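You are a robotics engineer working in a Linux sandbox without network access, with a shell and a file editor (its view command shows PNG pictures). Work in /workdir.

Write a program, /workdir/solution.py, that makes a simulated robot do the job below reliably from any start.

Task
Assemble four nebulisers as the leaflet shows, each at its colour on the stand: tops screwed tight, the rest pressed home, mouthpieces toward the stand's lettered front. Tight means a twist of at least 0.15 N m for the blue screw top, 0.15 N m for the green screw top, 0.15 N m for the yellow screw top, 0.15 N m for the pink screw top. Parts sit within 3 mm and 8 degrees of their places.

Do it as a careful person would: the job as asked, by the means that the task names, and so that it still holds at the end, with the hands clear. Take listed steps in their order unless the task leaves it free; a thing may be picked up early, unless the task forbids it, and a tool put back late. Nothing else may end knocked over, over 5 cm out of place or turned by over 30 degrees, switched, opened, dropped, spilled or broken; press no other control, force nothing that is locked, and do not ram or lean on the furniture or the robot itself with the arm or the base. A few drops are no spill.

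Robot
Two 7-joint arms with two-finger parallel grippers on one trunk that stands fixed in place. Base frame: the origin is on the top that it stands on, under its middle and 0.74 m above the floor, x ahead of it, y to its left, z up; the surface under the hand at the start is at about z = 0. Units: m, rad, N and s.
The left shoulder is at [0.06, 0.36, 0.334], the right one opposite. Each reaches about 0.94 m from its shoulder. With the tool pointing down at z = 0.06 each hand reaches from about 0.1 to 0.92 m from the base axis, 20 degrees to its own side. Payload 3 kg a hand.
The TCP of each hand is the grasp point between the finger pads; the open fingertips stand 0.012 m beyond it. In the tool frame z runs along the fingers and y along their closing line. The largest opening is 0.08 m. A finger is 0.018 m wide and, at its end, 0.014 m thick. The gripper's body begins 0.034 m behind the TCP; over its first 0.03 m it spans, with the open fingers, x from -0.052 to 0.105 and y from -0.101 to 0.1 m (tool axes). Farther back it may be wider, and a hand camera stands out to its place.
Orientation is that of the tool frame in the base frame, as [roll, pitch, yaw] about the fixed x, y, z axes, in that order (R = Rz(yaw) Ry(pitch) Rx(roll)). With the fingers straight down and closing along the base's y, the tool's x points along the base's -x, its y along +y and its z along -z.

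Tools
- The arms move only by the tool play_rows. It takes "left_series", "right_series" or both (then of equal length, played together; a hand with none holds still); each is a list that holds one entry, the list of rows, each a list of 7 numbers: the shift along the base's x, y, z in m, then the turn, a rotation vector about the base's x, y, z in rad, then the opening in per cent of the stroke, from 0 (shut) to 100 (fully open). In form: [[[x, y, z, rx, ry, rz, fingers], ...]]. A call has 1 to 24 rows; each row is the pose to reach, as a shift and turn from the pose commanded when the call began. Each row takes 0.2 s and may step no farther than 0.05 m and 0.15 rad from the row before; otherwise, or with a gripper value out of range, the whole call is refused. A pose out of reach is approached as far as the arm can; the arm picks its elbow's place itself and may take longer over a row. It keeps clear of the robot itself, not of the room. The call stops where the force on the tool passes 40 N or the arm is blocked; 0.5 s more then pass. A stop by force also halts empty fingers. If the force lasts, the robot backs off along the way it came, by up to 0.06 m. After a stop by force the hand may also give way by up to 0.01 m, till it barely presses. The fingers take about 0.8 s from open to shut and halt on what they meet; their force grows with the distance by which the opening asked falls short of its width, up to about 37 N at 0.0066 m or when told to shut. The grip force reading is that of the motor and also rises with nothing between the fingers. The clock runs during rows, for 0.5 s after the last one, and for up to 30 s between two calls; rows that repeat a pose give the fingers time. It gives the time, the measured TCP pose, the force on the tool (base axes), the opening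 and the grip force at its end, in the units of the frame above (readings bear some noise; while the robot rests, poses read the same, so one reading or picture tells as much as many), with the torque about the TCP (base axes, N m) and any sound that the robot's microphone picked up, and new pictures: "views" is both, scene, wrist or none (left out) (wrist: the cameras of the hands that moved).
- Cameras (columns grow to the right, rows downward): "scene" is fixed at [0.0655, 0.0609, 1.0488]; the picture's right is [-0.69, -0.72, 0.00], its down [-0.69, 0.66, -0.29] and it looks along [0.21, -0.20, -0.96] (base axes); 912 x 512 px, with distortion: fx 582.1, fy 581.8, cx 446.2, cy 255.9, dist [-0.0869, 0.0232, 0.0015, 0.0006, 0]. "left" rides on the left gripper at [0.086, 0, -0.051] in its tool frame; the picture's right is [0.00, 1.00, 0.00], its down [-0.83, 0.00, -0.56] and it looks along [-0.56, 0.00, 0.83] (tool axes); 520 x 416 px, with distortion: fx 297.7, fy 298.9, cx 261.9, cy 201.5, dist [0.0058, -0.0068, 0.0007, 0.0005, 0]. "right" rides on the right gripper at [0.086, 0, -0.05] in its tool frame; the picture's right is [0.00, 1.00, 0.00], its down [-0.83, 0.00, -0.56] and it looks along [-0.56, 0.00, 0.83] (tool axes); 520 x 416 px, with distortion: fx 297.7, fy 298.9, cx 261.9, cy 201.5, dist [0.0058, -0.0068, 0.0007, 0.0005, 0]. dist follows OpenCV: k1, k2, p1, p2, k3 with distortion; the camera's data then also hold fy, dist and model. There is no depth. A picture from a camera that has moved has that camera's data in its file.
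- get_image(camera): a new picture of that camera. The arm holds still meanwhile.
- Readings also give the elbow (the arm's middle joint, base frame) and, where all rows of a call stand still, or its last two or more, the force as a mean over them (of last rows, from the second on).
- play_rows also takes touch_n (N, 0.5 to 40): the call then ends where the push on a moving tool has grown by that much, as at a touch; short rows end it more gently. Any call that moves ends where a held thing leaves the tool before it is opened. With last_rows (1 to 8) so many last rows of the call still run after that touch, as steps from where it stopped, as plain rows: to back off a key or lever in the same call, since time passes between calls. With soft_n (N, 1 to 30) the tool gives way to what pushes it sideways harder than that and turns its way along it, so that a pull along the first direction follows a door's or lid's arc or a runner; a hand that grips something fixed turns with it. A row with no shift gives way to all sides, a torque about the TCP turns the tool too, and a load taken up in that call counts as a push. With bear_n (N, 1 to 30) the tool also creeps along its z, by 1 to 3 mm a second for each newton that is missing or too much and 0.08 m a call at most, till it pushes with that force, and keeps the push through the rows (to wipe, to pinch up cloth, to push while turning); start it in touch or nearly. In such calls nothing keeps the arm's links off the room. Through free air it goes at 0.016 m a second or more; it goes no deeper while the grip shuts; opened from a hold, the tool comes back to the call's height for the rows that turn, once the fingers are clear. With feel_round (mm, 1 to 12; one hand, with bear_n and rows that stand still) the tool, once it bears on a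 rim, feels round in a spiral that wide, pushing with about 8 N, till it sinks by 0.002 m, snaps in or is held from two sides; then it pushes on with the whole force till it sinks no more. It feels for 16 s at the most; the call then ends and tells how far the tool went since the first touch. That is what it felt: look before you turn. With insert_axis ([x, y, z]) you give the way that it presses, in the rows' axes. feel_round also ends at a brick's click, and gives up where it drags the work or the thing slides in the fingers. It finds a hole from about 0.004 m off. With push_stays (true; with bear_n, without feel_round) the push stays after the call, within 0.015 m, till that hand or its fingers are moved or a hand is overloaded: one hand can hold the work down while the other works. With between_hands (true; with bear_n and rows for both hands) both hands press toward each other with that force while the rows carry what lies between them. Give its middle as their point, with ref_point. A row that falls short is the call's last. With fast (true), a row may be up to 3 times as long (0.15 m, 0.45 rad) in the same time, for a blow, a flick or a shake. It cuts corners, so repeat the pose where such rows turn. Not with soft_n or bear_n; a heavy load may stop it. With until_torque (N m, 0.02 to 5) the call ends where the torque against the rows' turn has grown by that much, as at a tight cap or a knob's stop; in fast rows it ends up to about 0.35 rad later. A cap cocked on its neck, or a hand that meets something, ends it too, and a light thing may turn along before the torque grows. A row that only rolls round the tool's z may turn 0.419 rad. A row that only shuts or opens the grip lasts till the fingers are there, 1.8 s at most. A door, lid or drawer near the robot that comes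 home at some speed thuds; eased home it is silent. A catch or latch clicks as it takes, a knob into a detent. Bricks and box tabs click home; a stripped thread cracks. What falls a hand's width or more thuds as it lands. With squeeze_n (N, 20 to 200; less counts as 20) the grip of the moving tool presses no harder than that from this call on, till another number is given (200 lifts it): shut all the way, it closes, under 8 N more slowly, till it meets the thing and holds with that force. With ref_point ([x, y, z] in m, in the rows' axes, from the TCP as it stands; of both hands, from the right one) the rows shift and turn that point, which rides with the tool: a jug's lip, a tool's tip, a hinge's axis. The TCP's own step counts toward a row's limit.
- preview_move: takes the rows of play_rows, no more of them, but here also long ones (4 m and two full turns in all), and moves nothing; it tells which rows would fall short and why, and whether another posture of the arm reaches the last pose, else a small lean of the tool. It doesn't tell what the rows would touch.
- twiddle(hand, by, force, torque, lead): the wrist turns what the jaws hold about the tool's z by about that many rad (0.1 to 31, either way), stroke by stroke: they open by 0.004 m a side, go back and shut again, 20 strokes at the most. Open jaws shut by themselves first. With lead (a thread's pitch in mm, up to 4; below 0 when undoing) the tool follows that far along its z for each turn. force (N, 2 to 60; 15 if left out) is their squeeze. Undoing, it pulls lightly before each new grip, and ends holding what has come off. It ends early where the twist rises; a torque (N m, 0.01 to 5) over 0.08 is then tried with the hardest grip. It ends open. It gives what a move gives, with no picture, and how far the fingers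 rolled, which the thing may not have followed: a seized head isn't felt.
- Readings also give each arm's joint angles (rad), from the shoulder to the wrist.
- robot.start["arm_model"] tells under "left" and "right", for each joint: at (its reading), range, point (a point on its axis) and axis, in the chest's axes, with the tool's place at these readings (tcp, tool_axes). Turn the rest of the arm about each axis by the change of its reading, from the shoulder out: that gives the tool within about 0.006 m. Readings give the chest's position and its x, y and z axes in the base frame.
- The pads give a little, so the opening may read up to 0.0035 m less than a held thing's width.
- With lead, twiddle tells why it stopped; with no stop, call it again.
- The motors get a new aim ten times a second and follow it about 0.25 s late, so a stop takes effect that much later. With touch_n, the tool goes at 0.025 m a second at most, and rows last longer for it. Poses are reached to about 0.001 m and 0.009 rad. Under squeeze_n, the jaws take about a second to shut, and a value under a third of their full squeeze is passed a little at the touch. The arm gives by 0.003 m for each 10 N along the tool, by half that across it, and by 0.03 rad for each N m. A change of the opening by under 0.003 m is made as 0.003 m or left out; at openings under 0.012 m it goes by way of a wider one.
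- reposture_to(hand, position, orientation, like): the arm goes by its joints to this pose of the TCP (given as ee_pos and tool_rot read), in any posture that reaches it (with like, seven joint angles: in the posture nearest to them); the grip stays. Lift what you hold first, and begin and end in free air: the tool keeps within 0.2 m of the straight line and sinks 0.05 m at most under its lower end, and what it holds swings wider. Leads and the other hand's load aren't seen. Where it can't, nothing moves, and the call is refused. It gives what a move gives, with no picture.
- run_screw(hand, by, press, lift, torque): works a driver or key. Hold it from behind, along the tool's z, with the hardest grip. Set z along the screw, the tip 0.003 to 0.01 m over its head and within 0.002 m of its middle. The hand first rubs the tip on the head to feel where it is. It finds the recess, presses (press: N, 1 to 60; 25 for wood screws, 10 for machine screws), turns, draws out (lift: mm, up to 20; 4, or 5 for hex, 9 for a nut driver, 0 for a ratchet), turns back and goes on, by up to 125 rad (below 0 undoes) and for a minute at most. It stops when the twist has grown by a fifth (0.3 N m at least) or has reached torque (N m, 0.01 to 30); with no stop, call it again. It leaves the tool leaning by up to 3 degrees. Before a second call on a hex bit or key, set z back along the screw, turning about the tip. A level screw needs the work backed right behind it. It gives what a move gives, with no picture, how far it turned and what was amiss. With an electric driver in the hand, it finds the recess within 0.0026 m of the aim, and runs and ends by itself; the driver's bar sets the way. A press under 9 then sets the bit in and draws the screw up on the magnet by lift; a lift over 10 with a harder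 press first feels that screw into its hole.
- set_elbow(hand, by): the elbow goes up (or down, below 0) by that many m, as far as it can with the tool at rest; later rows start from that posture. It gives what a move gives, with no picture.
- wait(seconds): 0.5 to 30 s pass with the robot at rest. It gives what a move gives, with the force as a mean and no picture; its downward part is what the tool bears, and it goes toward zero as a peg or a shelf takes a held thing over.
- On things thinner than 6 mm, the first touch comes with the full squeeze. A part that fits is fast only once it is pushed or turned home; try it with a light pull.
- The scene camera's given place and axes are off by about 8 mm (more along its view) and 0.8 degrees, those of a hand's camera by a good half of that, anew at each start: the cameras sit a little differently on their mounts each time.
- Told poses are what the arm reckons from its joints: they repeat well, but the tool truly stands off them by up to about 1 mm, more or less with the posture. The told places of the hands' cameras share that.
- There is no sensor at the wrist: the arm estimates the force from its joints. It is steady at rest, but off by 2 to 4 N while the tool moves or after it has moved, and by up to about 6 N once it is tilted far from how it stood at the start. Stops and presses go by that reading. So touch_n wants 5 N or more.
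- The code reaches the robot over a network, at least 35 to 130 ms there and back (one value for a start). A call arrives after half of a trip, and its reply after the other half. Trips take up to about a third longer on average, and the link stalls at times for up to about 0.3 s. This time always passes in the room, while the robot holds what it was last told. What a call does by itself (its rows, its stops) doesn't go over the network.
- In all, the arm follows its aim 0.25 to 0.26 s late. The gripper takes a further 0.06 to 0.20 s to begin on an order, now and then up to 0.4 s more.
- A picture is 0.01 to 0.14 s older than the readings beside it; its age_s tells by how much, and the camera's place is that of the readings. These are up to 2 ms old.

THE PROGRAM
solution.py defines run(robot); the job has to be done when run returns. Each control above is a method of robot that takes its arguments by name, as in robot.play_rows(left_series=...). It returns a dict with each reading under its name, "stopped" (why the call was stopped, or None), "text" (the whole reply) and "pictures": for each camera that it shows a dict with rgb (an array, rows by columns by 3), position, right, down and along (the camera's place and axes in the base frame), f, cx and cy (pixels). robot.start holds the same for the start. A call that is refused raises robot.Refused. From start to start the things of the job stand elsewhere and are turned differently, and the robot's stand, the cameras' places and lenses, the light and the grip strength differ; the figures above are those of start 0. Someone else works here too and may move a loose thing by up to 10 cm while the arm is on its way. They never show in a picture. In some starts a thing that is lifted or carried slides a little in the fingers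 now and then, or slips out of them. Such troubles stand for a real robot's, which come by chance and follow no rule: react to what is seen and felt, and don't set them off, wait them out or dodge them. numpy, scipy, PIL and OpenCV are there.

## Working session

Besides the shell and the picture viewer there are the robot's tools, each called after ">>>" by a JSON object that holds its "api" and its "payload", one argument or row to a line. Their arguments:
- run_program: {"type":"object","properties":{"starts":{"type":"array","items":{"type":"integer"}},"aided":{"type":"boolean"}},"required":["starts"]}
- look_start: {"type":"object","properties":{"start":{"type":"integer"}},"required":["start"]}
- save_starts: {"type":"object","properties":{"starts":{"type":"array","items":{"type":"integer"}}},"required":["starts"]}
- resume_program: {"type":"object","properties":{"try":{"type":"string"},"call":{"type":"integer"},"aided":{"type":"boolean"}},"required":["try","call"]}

Start 0 reads:
time: 0.0
left_ee_pos: [0.5556, -0.0186, 0.2668]
left_tool_rot: [-3.141, 0.002, 3.141]
left_contact_force: [0.0, 0.0, 0.0]
left_torque: [0.0, 0.0, 0.0]
left_grip_width: 0.0801
left_finger_force: 0.0
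left_joint angles: [0.581, 0.286, 0.077, 1.861, -0.026, 0.993, 0.67]
left_elbow: [0.1971, 0.2621, 0.6141]
right_ee_pos: [0.47, -0.4489, 0.3439]
right_tool_rot: [3.141, -0.002, -3.14]
right_contact_force: [0.0, 0.0, 0.0]
right_torque: [0.0, 0.0, 0.0]
right_grip_width: 0.0801
right_finger_force: 0.1
right_joint angles: [-0.215, -0.398, 0.002, 2.454, 0.0, 1.086, -0.215]
right_elbow: [0.0151, -0.3498, 0.6571]
chest position: [-0.0001, 0.0001, 0.3339]
chest axes: [[1.0, 0.0, 0.0], [0.0, 1.0, 0.0], [0.0, 0.0, 1.0]]
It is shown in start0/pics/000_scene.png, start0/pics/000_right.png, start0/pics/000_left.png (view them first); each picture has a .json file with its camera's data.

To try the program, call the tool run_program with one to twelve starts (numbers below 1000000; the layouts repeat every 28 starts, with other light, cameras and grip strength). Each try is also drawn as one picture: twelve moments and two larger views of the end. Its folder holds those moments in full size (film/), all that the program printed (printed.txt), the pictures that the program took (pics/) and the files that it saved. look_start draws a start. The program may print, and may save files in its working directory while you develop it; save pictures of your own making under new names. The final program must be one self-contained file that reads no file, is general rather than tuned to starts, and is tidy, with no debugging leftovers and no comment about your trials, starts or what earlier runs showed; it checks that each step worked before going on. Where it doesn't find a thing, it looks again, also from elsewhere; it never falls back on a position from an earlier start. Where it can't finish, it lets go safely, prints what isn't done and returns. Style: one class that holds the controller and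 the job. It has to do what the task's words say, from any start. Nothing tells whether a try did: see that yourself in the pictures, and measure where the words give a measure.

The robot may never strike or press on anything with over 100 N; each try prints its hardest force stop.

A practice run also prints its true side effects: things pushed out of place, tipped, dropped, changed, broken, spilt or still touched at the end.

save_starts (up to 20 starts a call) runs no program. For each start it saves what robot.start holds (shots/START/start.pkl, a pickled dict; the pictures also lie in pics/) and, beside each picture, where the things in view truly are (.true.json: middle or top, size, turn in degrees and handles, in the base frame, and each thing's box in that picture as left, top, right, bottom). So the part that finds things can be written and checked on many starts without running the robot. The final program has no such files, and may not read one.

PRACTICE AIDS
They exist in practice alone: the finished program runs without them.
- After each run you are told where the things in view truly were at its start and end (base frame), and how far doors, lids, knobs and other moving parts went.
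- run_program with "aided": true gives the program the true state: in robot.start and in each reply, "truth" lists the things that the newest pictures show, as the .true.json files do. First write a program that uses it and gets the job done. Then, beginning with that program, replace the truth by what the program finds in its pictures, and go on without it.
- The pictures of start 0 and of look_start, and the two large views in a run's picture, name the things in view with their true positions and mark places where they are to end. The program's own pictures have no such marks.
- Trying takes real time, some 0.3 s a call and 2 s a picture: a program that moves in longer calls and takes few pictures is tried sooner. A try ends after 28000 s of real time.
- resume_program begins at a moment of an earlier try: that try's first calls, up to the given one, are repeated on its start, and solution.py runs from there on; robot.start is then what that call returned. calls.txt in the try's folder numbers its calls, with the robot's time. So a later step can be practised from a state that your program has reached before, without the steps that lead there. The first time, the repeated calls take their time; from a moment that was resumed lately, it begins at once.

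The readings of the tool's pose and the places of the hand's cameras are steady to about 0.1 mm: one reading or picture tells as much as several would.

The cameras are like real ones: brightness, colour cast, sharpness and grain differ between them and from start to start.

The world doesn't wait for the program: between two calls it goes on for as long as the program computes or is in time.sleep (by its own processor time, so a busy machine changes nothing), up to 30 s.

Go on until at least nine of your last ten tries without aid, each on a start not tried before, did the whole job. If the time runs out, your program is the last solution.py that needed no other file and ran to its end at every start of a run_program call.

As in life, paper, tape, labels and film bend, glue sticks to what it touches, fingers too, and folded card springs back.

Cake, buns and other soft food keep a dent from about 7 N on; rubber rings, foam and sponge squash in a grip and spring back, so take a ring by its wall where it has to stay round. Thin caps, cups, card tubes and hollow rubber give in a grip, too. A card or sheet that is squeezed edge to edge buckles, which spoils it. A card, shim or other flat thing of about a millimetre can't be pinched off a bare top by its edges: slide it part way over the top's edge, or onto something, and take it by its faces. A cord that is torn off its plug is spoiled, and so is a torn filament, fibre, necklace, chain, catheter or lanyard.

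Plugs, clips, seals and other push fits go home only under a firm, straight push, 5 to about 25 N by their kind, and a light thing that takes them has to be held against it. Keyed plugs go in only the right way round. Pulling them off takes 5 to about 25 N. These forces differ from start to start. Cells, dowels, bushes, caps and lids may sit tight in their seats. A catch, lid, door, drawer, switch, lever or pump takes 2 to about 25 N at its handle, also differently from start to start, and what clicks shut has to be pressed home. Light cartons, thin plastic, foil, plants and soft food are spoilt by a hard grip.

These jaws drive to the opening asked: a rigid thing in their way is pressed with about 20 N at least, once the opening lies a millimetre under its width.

```bash
cd /workdir; ls -laR . | head -50; cat start0/pics/*.json; nproc; free -g; python3 -c "import cv2, scipy, numpy; print(cv2.__version__, scipy.__version__, numpy.__version__)"; python3 --version
```

```text
.:
total 16
drwxr-xr-x  4 agent agent 4096 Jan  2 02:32 .
drwxr-xr-x 22 root  root  4096 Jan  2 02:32 ..
drwxr-xr-x  2 agent agent 4096 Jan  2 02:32 pics
drwxr-xr-x  3 agent agent 4096 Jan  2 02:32 start0

./pics:
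total 8
drwxr-xr-x 2 agent agent 4096 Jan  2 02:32 .
drwxr-xr-x 4 agent agent 4096 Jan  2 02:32 ..

./start0:
total 12
drwxr-xr-x 3 agent agent 4096 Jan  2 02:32 .
drwxr-xr-x 4 agent agent 4096 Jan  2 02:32 ..
drwxr-xr-x 2 agent agent 4096 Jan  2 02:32 pics

./start0/pics:
total 1244
drwxr-xr-x 2 agent agent   4096 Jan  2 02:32 .
drwxr-xr-x 3 agent agent   4096 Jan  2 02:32 ..
-rw-r--r-- 1 agent agent    275 Jan  1  1970 000_left.json
-rw-r--r-- 1 agent agent 257346 Jan  1  1970 000_left.png
-rw-r--r-- 1 agent agent    272 Jan  1  1970 000_right.json
-rw-r--r-- 1 agent agent 326198 Jan  1  1970 000_right.png
-rw-r--r-- 1 agent agent    277 Jan  1  1970 000_scene.json
-rw-r--r-- 1 agent agent 667542 Jan  1  1970 000_scene.png
{"position": [0.4676, -0.0178, 0.3191], "right": [0.0003, 1.0, -0.0007], "down": [0.8263, 0.0002, 0.5633], "along": [0.5633, -0.0007, -0.8263], "f": 297.7, "cx": 261.9, "cy": 201.5, "fy": 298.9, "dist": [0.0058, -0.0068, 0.0007, 0.0005, 0], "model": "radial", "age_s": 0.025}{"position": [0.3845, -0.449, 0.3933], "right": [-0.001, 1.0, -0.0001], "down": [0.8271, 0.0009, 0.5621], "along": [0.5621, 0.0004, -0.8271], "f": 297.7, "cx": 261.9, "cy": 201.5, "fy": 298.9, "dist": [0.0058, -0.0068, 0.0007, 0.0005, 0], "model": "radial", "age_s": 0.05}{"position": [0.0655, 0.0609, 1.0488], "right": [-0.6934, -0.7206, 0.0], "down": [-0.6887, 0.6627, -0.2939], "along": [0.2118, -0.2038, -0.9558], "f": 582.1, "cx": 446.2, "cy": 255.9, "fy": 581.8, "dist": [-0.0869, 0.0232, 0.0015, 0.0006, 0], "model": "radial", "age_s": 0.114}2
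               total        used        free      shared  buff/cache   available
Mem:               3           0           3           0           0           3
Swap:              0           0           0
4.12.0 1.16.1 2.3.5
Python 3.13.15
```

View /workdir/start0/pics/000_scene.png

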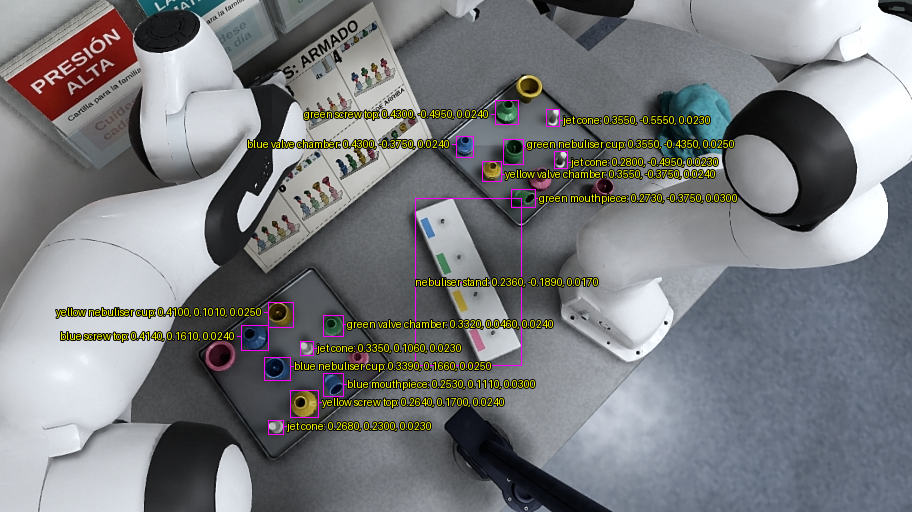

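View /workdir/start0/pics/000_right.png

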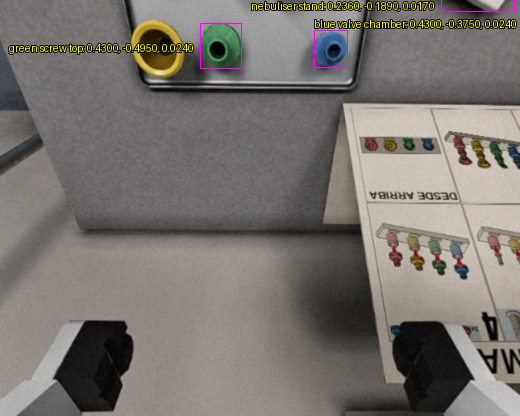

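View /workdir/start0/pics/000_left.png

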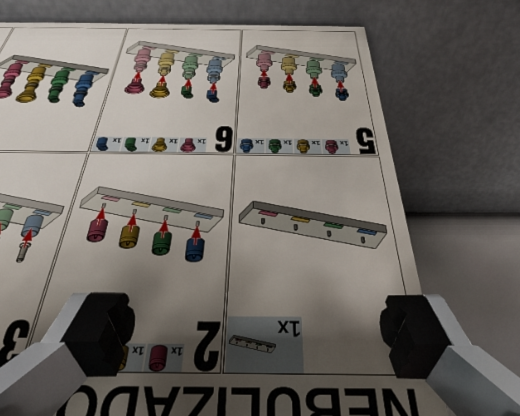

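>>> {"api": "save_starts", "payload": {
  "starts": [0,1,2,3,4,5,6,7,8,9,10,11,12,13,14,15,16,17,18,19]
}}

```text
shots/0: start.pkl, pics/000_scene.true.json, pics/000_right.true.json, pics/000_left.true.json
shots/1: start.pkl, pics/000_scene.true.json, pics/000_right.true.json, pics/000_left.true.json
shots/2: start.pkl, pics/000_scene.true.json, pics/000_right.true.json, pics/000_left.true.json
shots/3: start.pkl, pics/000_scene.true.json, pics/000_right.true.json, pics/000_left.true.json
shots/4: start.pkl, pics/000_scene.true.json, pics/000_right.true.json, pics/000_left.true.json
shots/5: start.pkl, pics/000_scene.true.json, pics/000_right.true.json, pics/000_left.true.json
shots/6: start.pkl, pics/000_scene.true.json, pics/000_right.true.json, pics/000_left.true.json
shots/7: start.pkl, pics/000_scene.true.json, pics/000_right.true.json, pics/000_left.true.json
shots/8: start.pkl, pics/000_scene.true.json, pics/000_right.true.json, pics/000_left.true.json
shots/9: start.pkl, pics/000_scene.true.json, pics/000_right.true.json, pics/000_left.true.json
shots/10: start.pkl, pics/000_scene.true.json, pics/000_right.true.json, pics/000_left.true.json
shots/11: start.pkl, pics/000_scene.true.json, pics/000_right.true.json, pics/000_left.true.json
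shots/12: start.pkl, pics/000_scene.true.json, pics/000_right.true.json, pics/000_left.true.json
shots/13: start.pkl, pics/000_scene.true.json, pics/000_right.true.json, pics/000_left.true.json
shots/14: start.pkl, pics/000_scene.true.json, pics/000_right.true.json, pics/000_left.true.json
shots/15: start.pkl, pics/000_scene.true.json, pics/000_right.true.json, pics/000_left.true.json
shots/16: start.pkl, pics/000_scene.true.json, pics/000_right.true.json, pics/000_left.true.json
shots/17: start.pkl, pics/000_scene.true.json, pics/000_right.true.json, pics/000_left.true.json
shots/18: start.pkl, pics/000_scene.true.json, pics/000_right.true.json, pics/000_left.true.json
shots/19: start.pkl, pics/000_scene.true.json, pics/000_right.true.json, pics/000_left.true.json
```

>>> {"api": "look_start", "payload": {
  "start": 1
}}

```text
time: 0.0
left_ee_pos: [0.4875, 0.462, 0.2648]
left_tool_rot: [-3.141, 0.0, 3.14]
left_contact_force: [0.0, 0.0, 0.0]
left_torque: [0.0, 0.0, 0.0]
left_grip_width: 0.08
left_finger_force: 0.0
left_joint angles: [-0.274, -0.234, 0.04, 2.519, 0.012, 0.857, -0.244]
left_elbow: [0.0671, 0.3589, 0.6611]
right_ee_pos: [0.5769, -0.037, 0.2625]
right_tool_rot: [-3.141, 0.0, 3.142]
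right_contact_force: [0.0, 0.0, 0.0]
right_torque: [0.0, 0.0, 0.0]
right_grip_width: 0.08
right_finger_force: 0.1
right_joint angles: [0.466, 0.253, 0.098, 1.923, -0.03, 0.969, 0.578]
right_elbow: [0.1981, -0.2819, 0.6199]
chest position: [0.0, 0.0, 0.334]
chest axes: [[1.0, 0.0, 0.0], [0.0, 1.0, 0.0], [0.0, 0.0, 1.0]]
pictures: runs/002_start1/pics/000_scene.png, runs/002_start1/pics/000_right.png, runs/002_start1/pics/000_left.png
```

```bash
cd /workdir; cat shots/0/pics/000_scene.true.json; echo; ls shots/0/pics; python3 -c "
import pickle
s=pickle.load(open('shots/0/start.pkl','rb'))
for k,v in s.items():
    if k=='pictures':
        for c,p in v.items(): print(c,{a:(b if a!='rgb' else b.shape) for a,b in p.items()})
    else: print(k,v)
"
```

```text
{"time_s": 0.0, "things": [{"name": "nebuliser stand", "centre": [0.236, -0.189, 0.017], "size": [0.31, 0.08, 0.034], "yaw": 159.0, "tilt": 0, "foot_top_z": [0.0, 0.035], "box": [415, 198, 521, 365]}, {"name": "jet cone", "centre": [0.28, -0.495, 0.023], "size": [0.022, 0.022, 0.038], "yaw": -90.0, "tilt": 0, "foot_top_z": [0.004, 0.042], "box": [554, 151, 567, 168]}, {"name": "jet cone", "centre": [0.268, 0.23, 0.023], "size": [0.022, 0.022, 0.038], "yaw": -93.0, "tilt": 0, "foot_top_z": [0.004, 0.042], "box": [268, 420, 283, 434]}, {"name": "jet cone", "centre": [0.355, -0.555, 0.023], "size": [0.022, 0.022, 0.038], "yaw": -90.0, "tilt": 0, "foot_top_z": [0.004, 0.042], "box": [546, 109, 559, 126]}, {"name": "jet cone", "centre": [0.335, 0.106, 0.023], "size": [0.022, 0.022, 0.038], "yaw": -93.0, "tilt": 0, "foot_top_z": [0.004, 0.042], "box": [300, 341, 313, 355]}, {"name": "blue nebuliser cup", "centre": [0.339, 0.166, 0.025], "size": [0.036, 0.036, 0.041], "yaw": -93.0, "tilt": 0, "foot_top_z": [0.004, 0.045],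 "box": [264, 357, 290, 380]}, {"name": "blue screw top", "centre": [0.414, 0.161, 0.024], "size": [0.045, 0.045, 0.04], "yaw": -93.0, "tilt": 0, "foot_top_z": [0.004, 0.044], "box": [241, 325, 268, 350]}, {"name": "blue valve chamber", "centre": [0.43, -0.375, 0.024], "size": [0.034, 0.034, 0.039], "yaw": -90.0, "tilt": 0, "foot_top_z": [0.004, 0.043], "box": [456, 136, 473, 157]}, {"name": "blue mouthpiece", "centre": [0.253, 0.111, 0.03], "size": [0.026, 0.041, 0.051], "yaw": -93.0, "tilt": 0, "foot_top_z": [0.004, 0.055], "box": [323, 373, 343, 396]}, {"name": "green nebuliser cup", "centre": [0.355, -0.435, 0.025], "size": [0.036, 0.036, 0.041], "yaw": -90.0, "tilt": 0, "foot_top_z": [0.004, 0.045], "box": [503, 139, 523, 164]}, {"name": "green screw top", "centre": [0.43, -0.495, 0.024], "size": [0.045, 0.045, 0.04], "yaw": -90.0, "tilt": 0, "foot_top_z": [0.004, 0.044], "box": [495, 100, 518, 124]}, {"name": "green valve chamber", "centre": [0.332, 0.046, 0.024], "size": [0.034, 0.034, 0.039], "yaw": -93.0, "tilt": 0, "foot_top_z": [0.004, 0.043], "box": [323, 315, 343, 336]}, {"name": "green mouthpiece", "centre": [0.273, -0.375, 0.03], "size": [0.026, 0.041, 0.051], "yaw": -90.0, "tilt": 0, "foot_top_z": [0.004, 0.055], "box": [511, 189, 535, 207]}, {"name": "yellow nebuliser cup", "centre": [0.41, 0.101, 0.025], "size": [0.036, 0.036, 0.041], "yaw": -93.0, "tilt": 0, "foot_top_z": [0.004, 0.045], "box": [268, 302, 293, 327]}, {"name": "yellow screw top", "centre": [0.264, 0.17, 0.024], "size": [0.045, 0.045, 0.04], "yaw": -93.0, "tilt": 0, "foot_top_z": [0.004, 0.044], "box": [290, 390, 318, 417]}, {"name": "yellow valve chamber", "centre": [0.355, -0.375, 0.024], "size": [0.034, 0.034, 0.039], "yaw": -90.0, "tilt": 0, "foot_top_z": [0.004, 0.043], "box": [482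, 161, 501, 181]}]}
000_left.json
000_left.png
000_left.true.json
000_right.json
000_right.png
000_right.true.json
000_scene.json
000_scene.png
000_scene.true.json
stopped None
text time: 0.0
left_ee_pos: [0.5556, -0.0186, 0.2668]
left_tool_rot: [-3.141, 0.002, 3.141]
left_contact_force: [0.0, 0.0, 0.0]
left_torque: [0.0, 0.0, 0.0]
left_grip_width: 0.0801
left_finger_force: 0.0
left_joint angles: [0.581, 0.286, 0.077, 1.861, -0.026, 0.993, 0.67]
left_elbow: [0.1971, 0.2621, 0.6141]
right_ee_pos: [0.47, -0.4489, 0.3439]
right_tool_rot: [3.141, -0.002, -3.14]
right_contact_force: [0.0, 0.0, 0.0]
right_torque: [0.0, 0.0, 0.0]
right_grip_width: 0.0801
right_finger_force: 0.1
right_joint angles: [-0.215, -0.398, 0.002, 2.454, 0.0, 1.086, -0.215]
right_elbow: [0.0151, -0.3498, 0.6571]
chest position: [-0.0001, 0.0001, 0.3339]
chest axes: [[1.0, 0.0, 0.0], [0.0, 1.0, 0.0], [0.0, 0.0, 1.0]]
time 0.0
left_ee_pos [0.5556, -0.0186, 0.2668]
left_tool_rot [-3.141, 0.002, 3.141]
left_contact_force [0.0, 0.0, 0.0]
left_torque [0.0, 0.0, 0.0]
left_grip_width 0.0801
left_finger_force 0.0
left_joint angles [0.581, 0.286, 0.077, 1.861, -0.026, 0.993, 0.67]
left_elbow [0.1971, 0.2621, 0.6141]
right_ee_pos [0.47, -0.4489, 0.3439]
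right_tool_rot [3.141, -0.002, -3.14]
right_contact_force [0.0, 0.0, 0.0]
right_torque [0.0, 0.0, 0.0]
right_grip_width 0.0801
right_finger_force 0.1
right_joint angles [-0.215, -0.398, 0.002, 2.454, 0.0, 1.086, -0.215]
right_elbow [0.0151, -0.3498, 0.6571]
chest position [-0.0001, 0.0001, 0.3339]
chest axes [[1.0, 0.0, 0.0], [0.0, 1.0, 0.0], [0.0, 0.0, 1.0]]
scene {'position': array([0.0655, 0.0609, 1.0488]), 'right': array([-0.6934, -0.7206,  0.    ]), 'down': array([-0.6887,  0.6627, -0.2939]), 'along': array([ 0.2118, -0.2038, -0.9558]), 'f': 582.1, 'cx': 446.2, 'cy': 255.9, 'fy': 581.8, 'dist': array([-0.0869,  0.0232,  0.0015,  0.0006,  0.    ]), 'model': 'radial', 'age_s': 0.114, 'rgb': (512, 912, 3)}
right {'position': array([ 0.3845, -0.449 ,  0.3933]), 'right': array([-1.e-03,  1.e+00, -1.e-04]), 'down': array([0.8271, 0.0009, 0.5621]), 'along': array([ 5.621e-01,  4.000e-04, -8.271e-01]), 'f': 297.7, 'cx': 261.9, 'cy': 201.5, 'fy': 298.9, 'dist': array([ 0.0058, -0.0068,  0.0007,  0.0005,  0.    ]), 'model': 'radial', 'age_s': 0.05, 'rgb': (416, 520, 3)}
left {'position': array([ 0.4676, -0.0178,  0.3191]), 'right': array([ 3.e-04,  1.e+00, -7.e-04]), 'down': array([8.263e-01, 2.000e-04, 5.633e-01]), 'along': array([ 5.633e-01, -7.000e-04, -8.263e-01]), 'f': 297.7, 'cx': 261.9, 'cy': 201.5, 'fy': 298.9, 'dist': array([ 0.0058, -0.0068,  0.0007,  0.0005,  0.    ]), 'model': 'radial', 'age_s': 0.025, 'rgb': (416, 520, 3)}
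arm_model {'left': {'at': [0.58085, 0.28693, 0.07732, 1.86087, -0.02635, 0.99362, 0.67021], 'range': [[-2.86234, 2.86234], [-1.72788, 1.72788], [-2.86234, 2.86234], [0.10472, 3.03687], [-2.86234, 2.86234], [-0.57596, 3.12414], [-3.64774, 2.07694]], 'point': [[0.06, 0.36, 0.0], [0.06, 0.36, 0.0], [0.1348, 0.3109, 0.3031], [0.1972, 0.2623, 0.2798], [0.4863, 0.0363, 0.1398], [0.4863, 0.0363, 0.1398], [0.5554, -0.0184, 0.0329]], 'axis': [[0.0, 0.0, -1.0], [0.5488, 0.836, 0.0], [-0.2366, 0.1553, -0.9591], [0.6091, 0.7928, -0.0219], [-0.6577, 0.5204, 0.5447], [0.6206, 0.7841, 0.0002], [-0.001, 0.0005, 1.0]], 'slides': [False, False, False, False, False, False, False], 'tcp': [0.5555, -0.0184, -0.0671], 'tool_axes': [[-1.0, -0.0007, -0.001], [-0.0007, 1.0, -0.0005], [0.001, -0.0005, -1.0]]}, 'right': {'at': [-0.21502, -0.39794, 0.00157, 2.45446, 0.00017, 1.08594, -0.21537], 'range': [[-2.86234, 2.86234], [-1.72788, 1.72788], [-2.86234, 2.86234], [0.10472, 3.03687], [-2.86234, 2.86234], [-0.57596, 3.12414], [-3.64774, 2.07694]], 'point': [[0.06, -0.36, 0.0], [0.06, -0.36, 0.0], [-0.0597, -0.3339, 0.2913], [0.0147, -0.35, 0.3233], [0.3842, -0.4302, 0.217], [0.3842, -0.4302, 0.217], [0.4701, -0.4489, 0.1099]], 'axis': [[0.0, 0.0, 1.0], [0.2134, 0.977, 0.0], [-0.3786, 0.0827, 0.9218], [0.212, 0.9773, -0.0006], [0.8642, -0.1878, -0.4668], [0.2121, 0.9772, -0.0004], [-0.0009, -0.0002, -1.0]], 'slides': [False, False, False, False, False, False, False], 'tcp': [0.47, -0.4489, 0.0099], 'tool_axes': [[-1.0, -0.0016, 0.0009], [-0.0016, 1.0, -0.0002], [-0.0009, -0.0002, -1.0]]}}
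```

View /workdir/runs/002_start1/pics/000_scene.png

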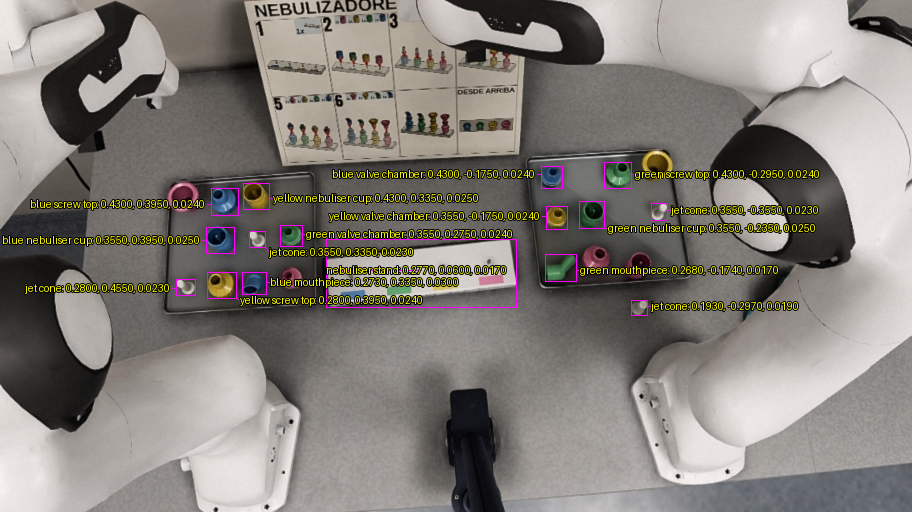

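>>> {"api": "save_starts", "payload": {
  "starts": [20,21,22,23,24,25,26,27]
}}

```text
shots/20: start.pkl, pics/000_scene.true.json, pics/000_right.true.json, pics/000_left.true.json
shots/21: start.pkl, pics/000_scene.true.json, pics/000_right.true.json, pics/000_left.true.json
shots/22: start.pkl, pics/000_scene.true.json, pics/000_right.true.json, pics/000_left.true.json
shots/23: start.pkl, pics/000_scene.true.json, pics/000_right.true.json, pics/000_left.true.json
shots/24: start.pkl, pics/000_scene.true.json, pics/000_right.true.json, pics/000_left.true.json
shots/25: start.pkl, pics/000_scene.true.json, pics/000_right.true.json, pics/000_left.true.json
shots/26: start.pkl, pics/000_scene.true.json, pics/000_right.true.json, pics/000_left.true.json
shots/27: start.pkl, pics/000_scene.true.json, pics/000_right.true.json, pics/000_left.true.json
```

```bash
cd /workdir; mkdir -p dev; cat > dev/mont.py <<'E'
import pickle, numpy as np, cv2
for g in range(7):
    ims=[]
    for s in range(g*4,g*4+4):
        st=pickle.load(open(f'shots/{s}/start.pkl','rb'))
        im=st['pictures']['scene']['rgb'][:,:,::-1].copy()
        cv2.putText(im,str(s),(10,30),0,1,(0,0,255),2)
        ims.append(im)
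    cv2.imwrite(f'dev/m{g}.png',np.vstack([np.hstack(ims[:2]),np.hstack(ims[2:])]))
E
python3 dev/mont.py
python3 - <<'E'
import json
for s in range(28):
    t=json.load(open(f'/workdir/shots/{s}/pics/000_scene.true.json'))
    print(s,len(t['things']))
    for o in t['things']:
        if o['tilt']!=0 or 'stand' in o['name'] or o['foot_top_z'][0]<0.003: print('   ',o['name'],o['centre'],o['size'],o['yaw'],o['tilt'],o['foot_top_z'])
E
```

```text
0 16
    nebuliser stand [0.236, -0.189, 0.017] [0.31, 0.08, 0.034] 159.0 0 [0.0, 0.035]
1 16
    nebuliser stand [0.277, 0.06, 0.017] [0.31, 0.08, 0.034] -88.0 0 [0.0, 0.035]
    jet cone [0.193, -0.297, 0.019] [0.022, 0.022, 0.038] -142.0 0 [0.0, 0.038]
    green mouthpiece [0.268, -0.174, 0.017] [0.026, 0.041, 0.051] 43.0 89 [0.004, 0.031]
2 16
    nebuliser stand [0.227, 0.099, 0.017] [0.31, 0.08, 0.034] 7.0 0 [0.0, 0.035]
3 16
    nebuliser stand [0.283, -0.102, 0.017] [0.31, 0.08, 0.034] 3.0 0 [0.0, 0.035]
4 16
    nebuliser stand [0.264, 0.05, 0.017] [0.31, 0.08, 0.034] 28.0 0 [0.0, 0.035]
5 16
    nebuliser stand [0.275, -0.047, 0.017] [0.31, 0.08, 0.034] -96.0 0 [0.0, 0.035]
    jet cone [0.224, -0.49, 0.019] [0.022, 0.022, 0.038] -21.0 0 [0.0, 0.038]
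6 16
    nebuliser stand [0.275, -0.047, 0.017] [0.31, 0.08, 0.034] 22.0 0 [0.0, 0.035]
    jet cone [0.191, -0.432, 0.019] [0.022, 0.022, 0.038] 157.0 0 [0.0, 0.038]
7 16
    nebuliser stand [0.275, -0.05, 0.017] [0.31, 0.08, 0.034] -90.0 0 [0.0, 0.035]
    jet cone [0.114, -0.463, 0.019] [0.022, 0.022, 0.038] -170.0 0 [0.0, 0.038]
8 16
    nebuliser stand [0.272, 0.051, 0.017] [0.31, 0.08, 0.034] -94.0 0 [0.0, 0.035]
    green mouthpiece [0.296, -0.16, 0.017] [0.026, 0.041, 0.051] 90.0 89 [0.004, 0.031]
9 16
    nebuliser stand [0.284, 0.038, 0.017] [0.31, 0.08, 0.034] 172.0 0 [0.0, 0.035]
10 16
    nebuliser stand [0.282, 0.053, 0.017] [0.31, 0.08, 0.034] -89.0 0 [0.0, 0.035]
    jet cone [0.178, -0.317, 0.019] [0.022, 0.022, 0.038] -8.0 0 [0.0, 0.038]
    green mouthpiece [0.265, -0.157, 0.017] [0.026, 0.041, 0.051] -75.0 89 [0.004, 0.031]
11 16
    nebuliser stand [0.277, 0.05, 0.017] [0.31, 0.08, 0.034] -163.0 0 [0.0, 0.035]
    jet cone [0.176, -0.43, 0.019] [0.022, 0.022, 0.038] 31.0 0 [0.0, 0.038]
12 16
    nebuliser stand [0.264, -0.018, 0.017] [0.31, 0.08, 0.034] -178.0 0 [0.0, 0.035]
    jet cone [0.223, -0.341, 0.019] [0.022, 0.022, 0.038] 157.0 0 [0.0, 0.038]
13 16
    nebuliser stand [0.287, -0.043, 0.017] [0.31, 0.08, 0.034] -90.0 0 [0.0, 0.035]
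    green mouthpiece [0.265, -0.268, 0.017] [0.026, 0.041, 0.051] -52.0 89 [0.004, 0.031]
14 16
    nebuliser stand [0.285, -0.052, 0.017] [0.31, 0.08, 0.034] -102.0 0 [0.0, 0.035]
    jet cone [0.206, -0.428, 0.019] [0.022, 0.022, 0.038] 32.0 0 [0.0, 0.038]
15 16
    nebuliser stand [0.291, 0.024, 0.017] [0.31, 0.08, 0.034] 0.0 0 [0.0, 0.035]
16 16
    nebuliser stand [0.234, 0.066, 0.017] [0.31, 0.08, 0.034] 18.0 0 [0.0, 0.035]
17 16
    nebuliser stand [0.236, -0.052, 0.017] [0.31, 0.08, 0.034] 137.0 0 [0.0, 0.035]
18 16
    nebuliser stand [0.272, -0.002, 0.017] [0.31, 0.08, 0.034] 176.0 0 [0.0, 0.035]
19 16
    nebuliser stand [0.279, 0.062, 0.017] [0.31, 0.08, 0.034] -89.0 0 [0.0, 0.035]
20 16
    nebuliser stand [0.286, -0.01, 0.017] [0.31, 0.08, 0.034] -167.0 0 [0.0, 0.035]
    jet cone [0.263, -0.121, 0.019] [0.022, 0.022, 0.038] 43.0 0 [0.0, 0.038]
    pink nebuliser cup [0.172, -0.312, 0.021] [0.036, 0.036, 0.041] -66.0 0 [0.0, 0.041]
21 16
    nebuliser stand [0.287, 0.044, 0.017] [0.31, 0.08, 0.034] -110.0 0 [0.0, 0.035]
    jet cone [0.189, -0.367, 0.019] [0.022, 0.022, 0.038] 60.0 0 [0.0, 0.038]
22 16
    nebuliser stand [0.289, 0.068, 0.017] [0.31, 0.08, 0.034] 29.0 0 [0.0, 0.035]
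    green mouthpiece [0.293, -0.159, 0.017] [0.026, 0.041, 0.051] -56.0 89 [0.004, 0.031]
23 16
    nebuliser stand [0.277, 0.051, 0.017] [0.31, 0.08, 0.034] 162.0 0 [0.0, 0.035]
24 16
    nebuliser stand [0.261, 0.022, 0.017] [0.31, 0.08, 0.034] -28.0 0 [0.0, 0.035]
    jet cone [0.287, -0.174, 0.019] [0.022, 0.022, 0.038] 97.0 0 [0.0, 0.038]
25 16
    nebuliser stand [0.24, -0.005, 0.017] [0.31, 0.08, 0.034] 167.0 0 [0.0, 0.035]
    jet cone [0.23, -0.219, 0.019] [0.022, 0.022, 0.038] -163.0 0 [0.0, 0.038]
26 16
    nebuliser stand [0.232, 0.04, 0.017] [0.31, 0.08, 0.034] 159.0 0 [0.0, 0.035]
27 16
    nebuliser stand [0.272, 0.063, 0.017] [0.31, 0.08, 0.034] 50.0 0 [0.0, 0.035]
```

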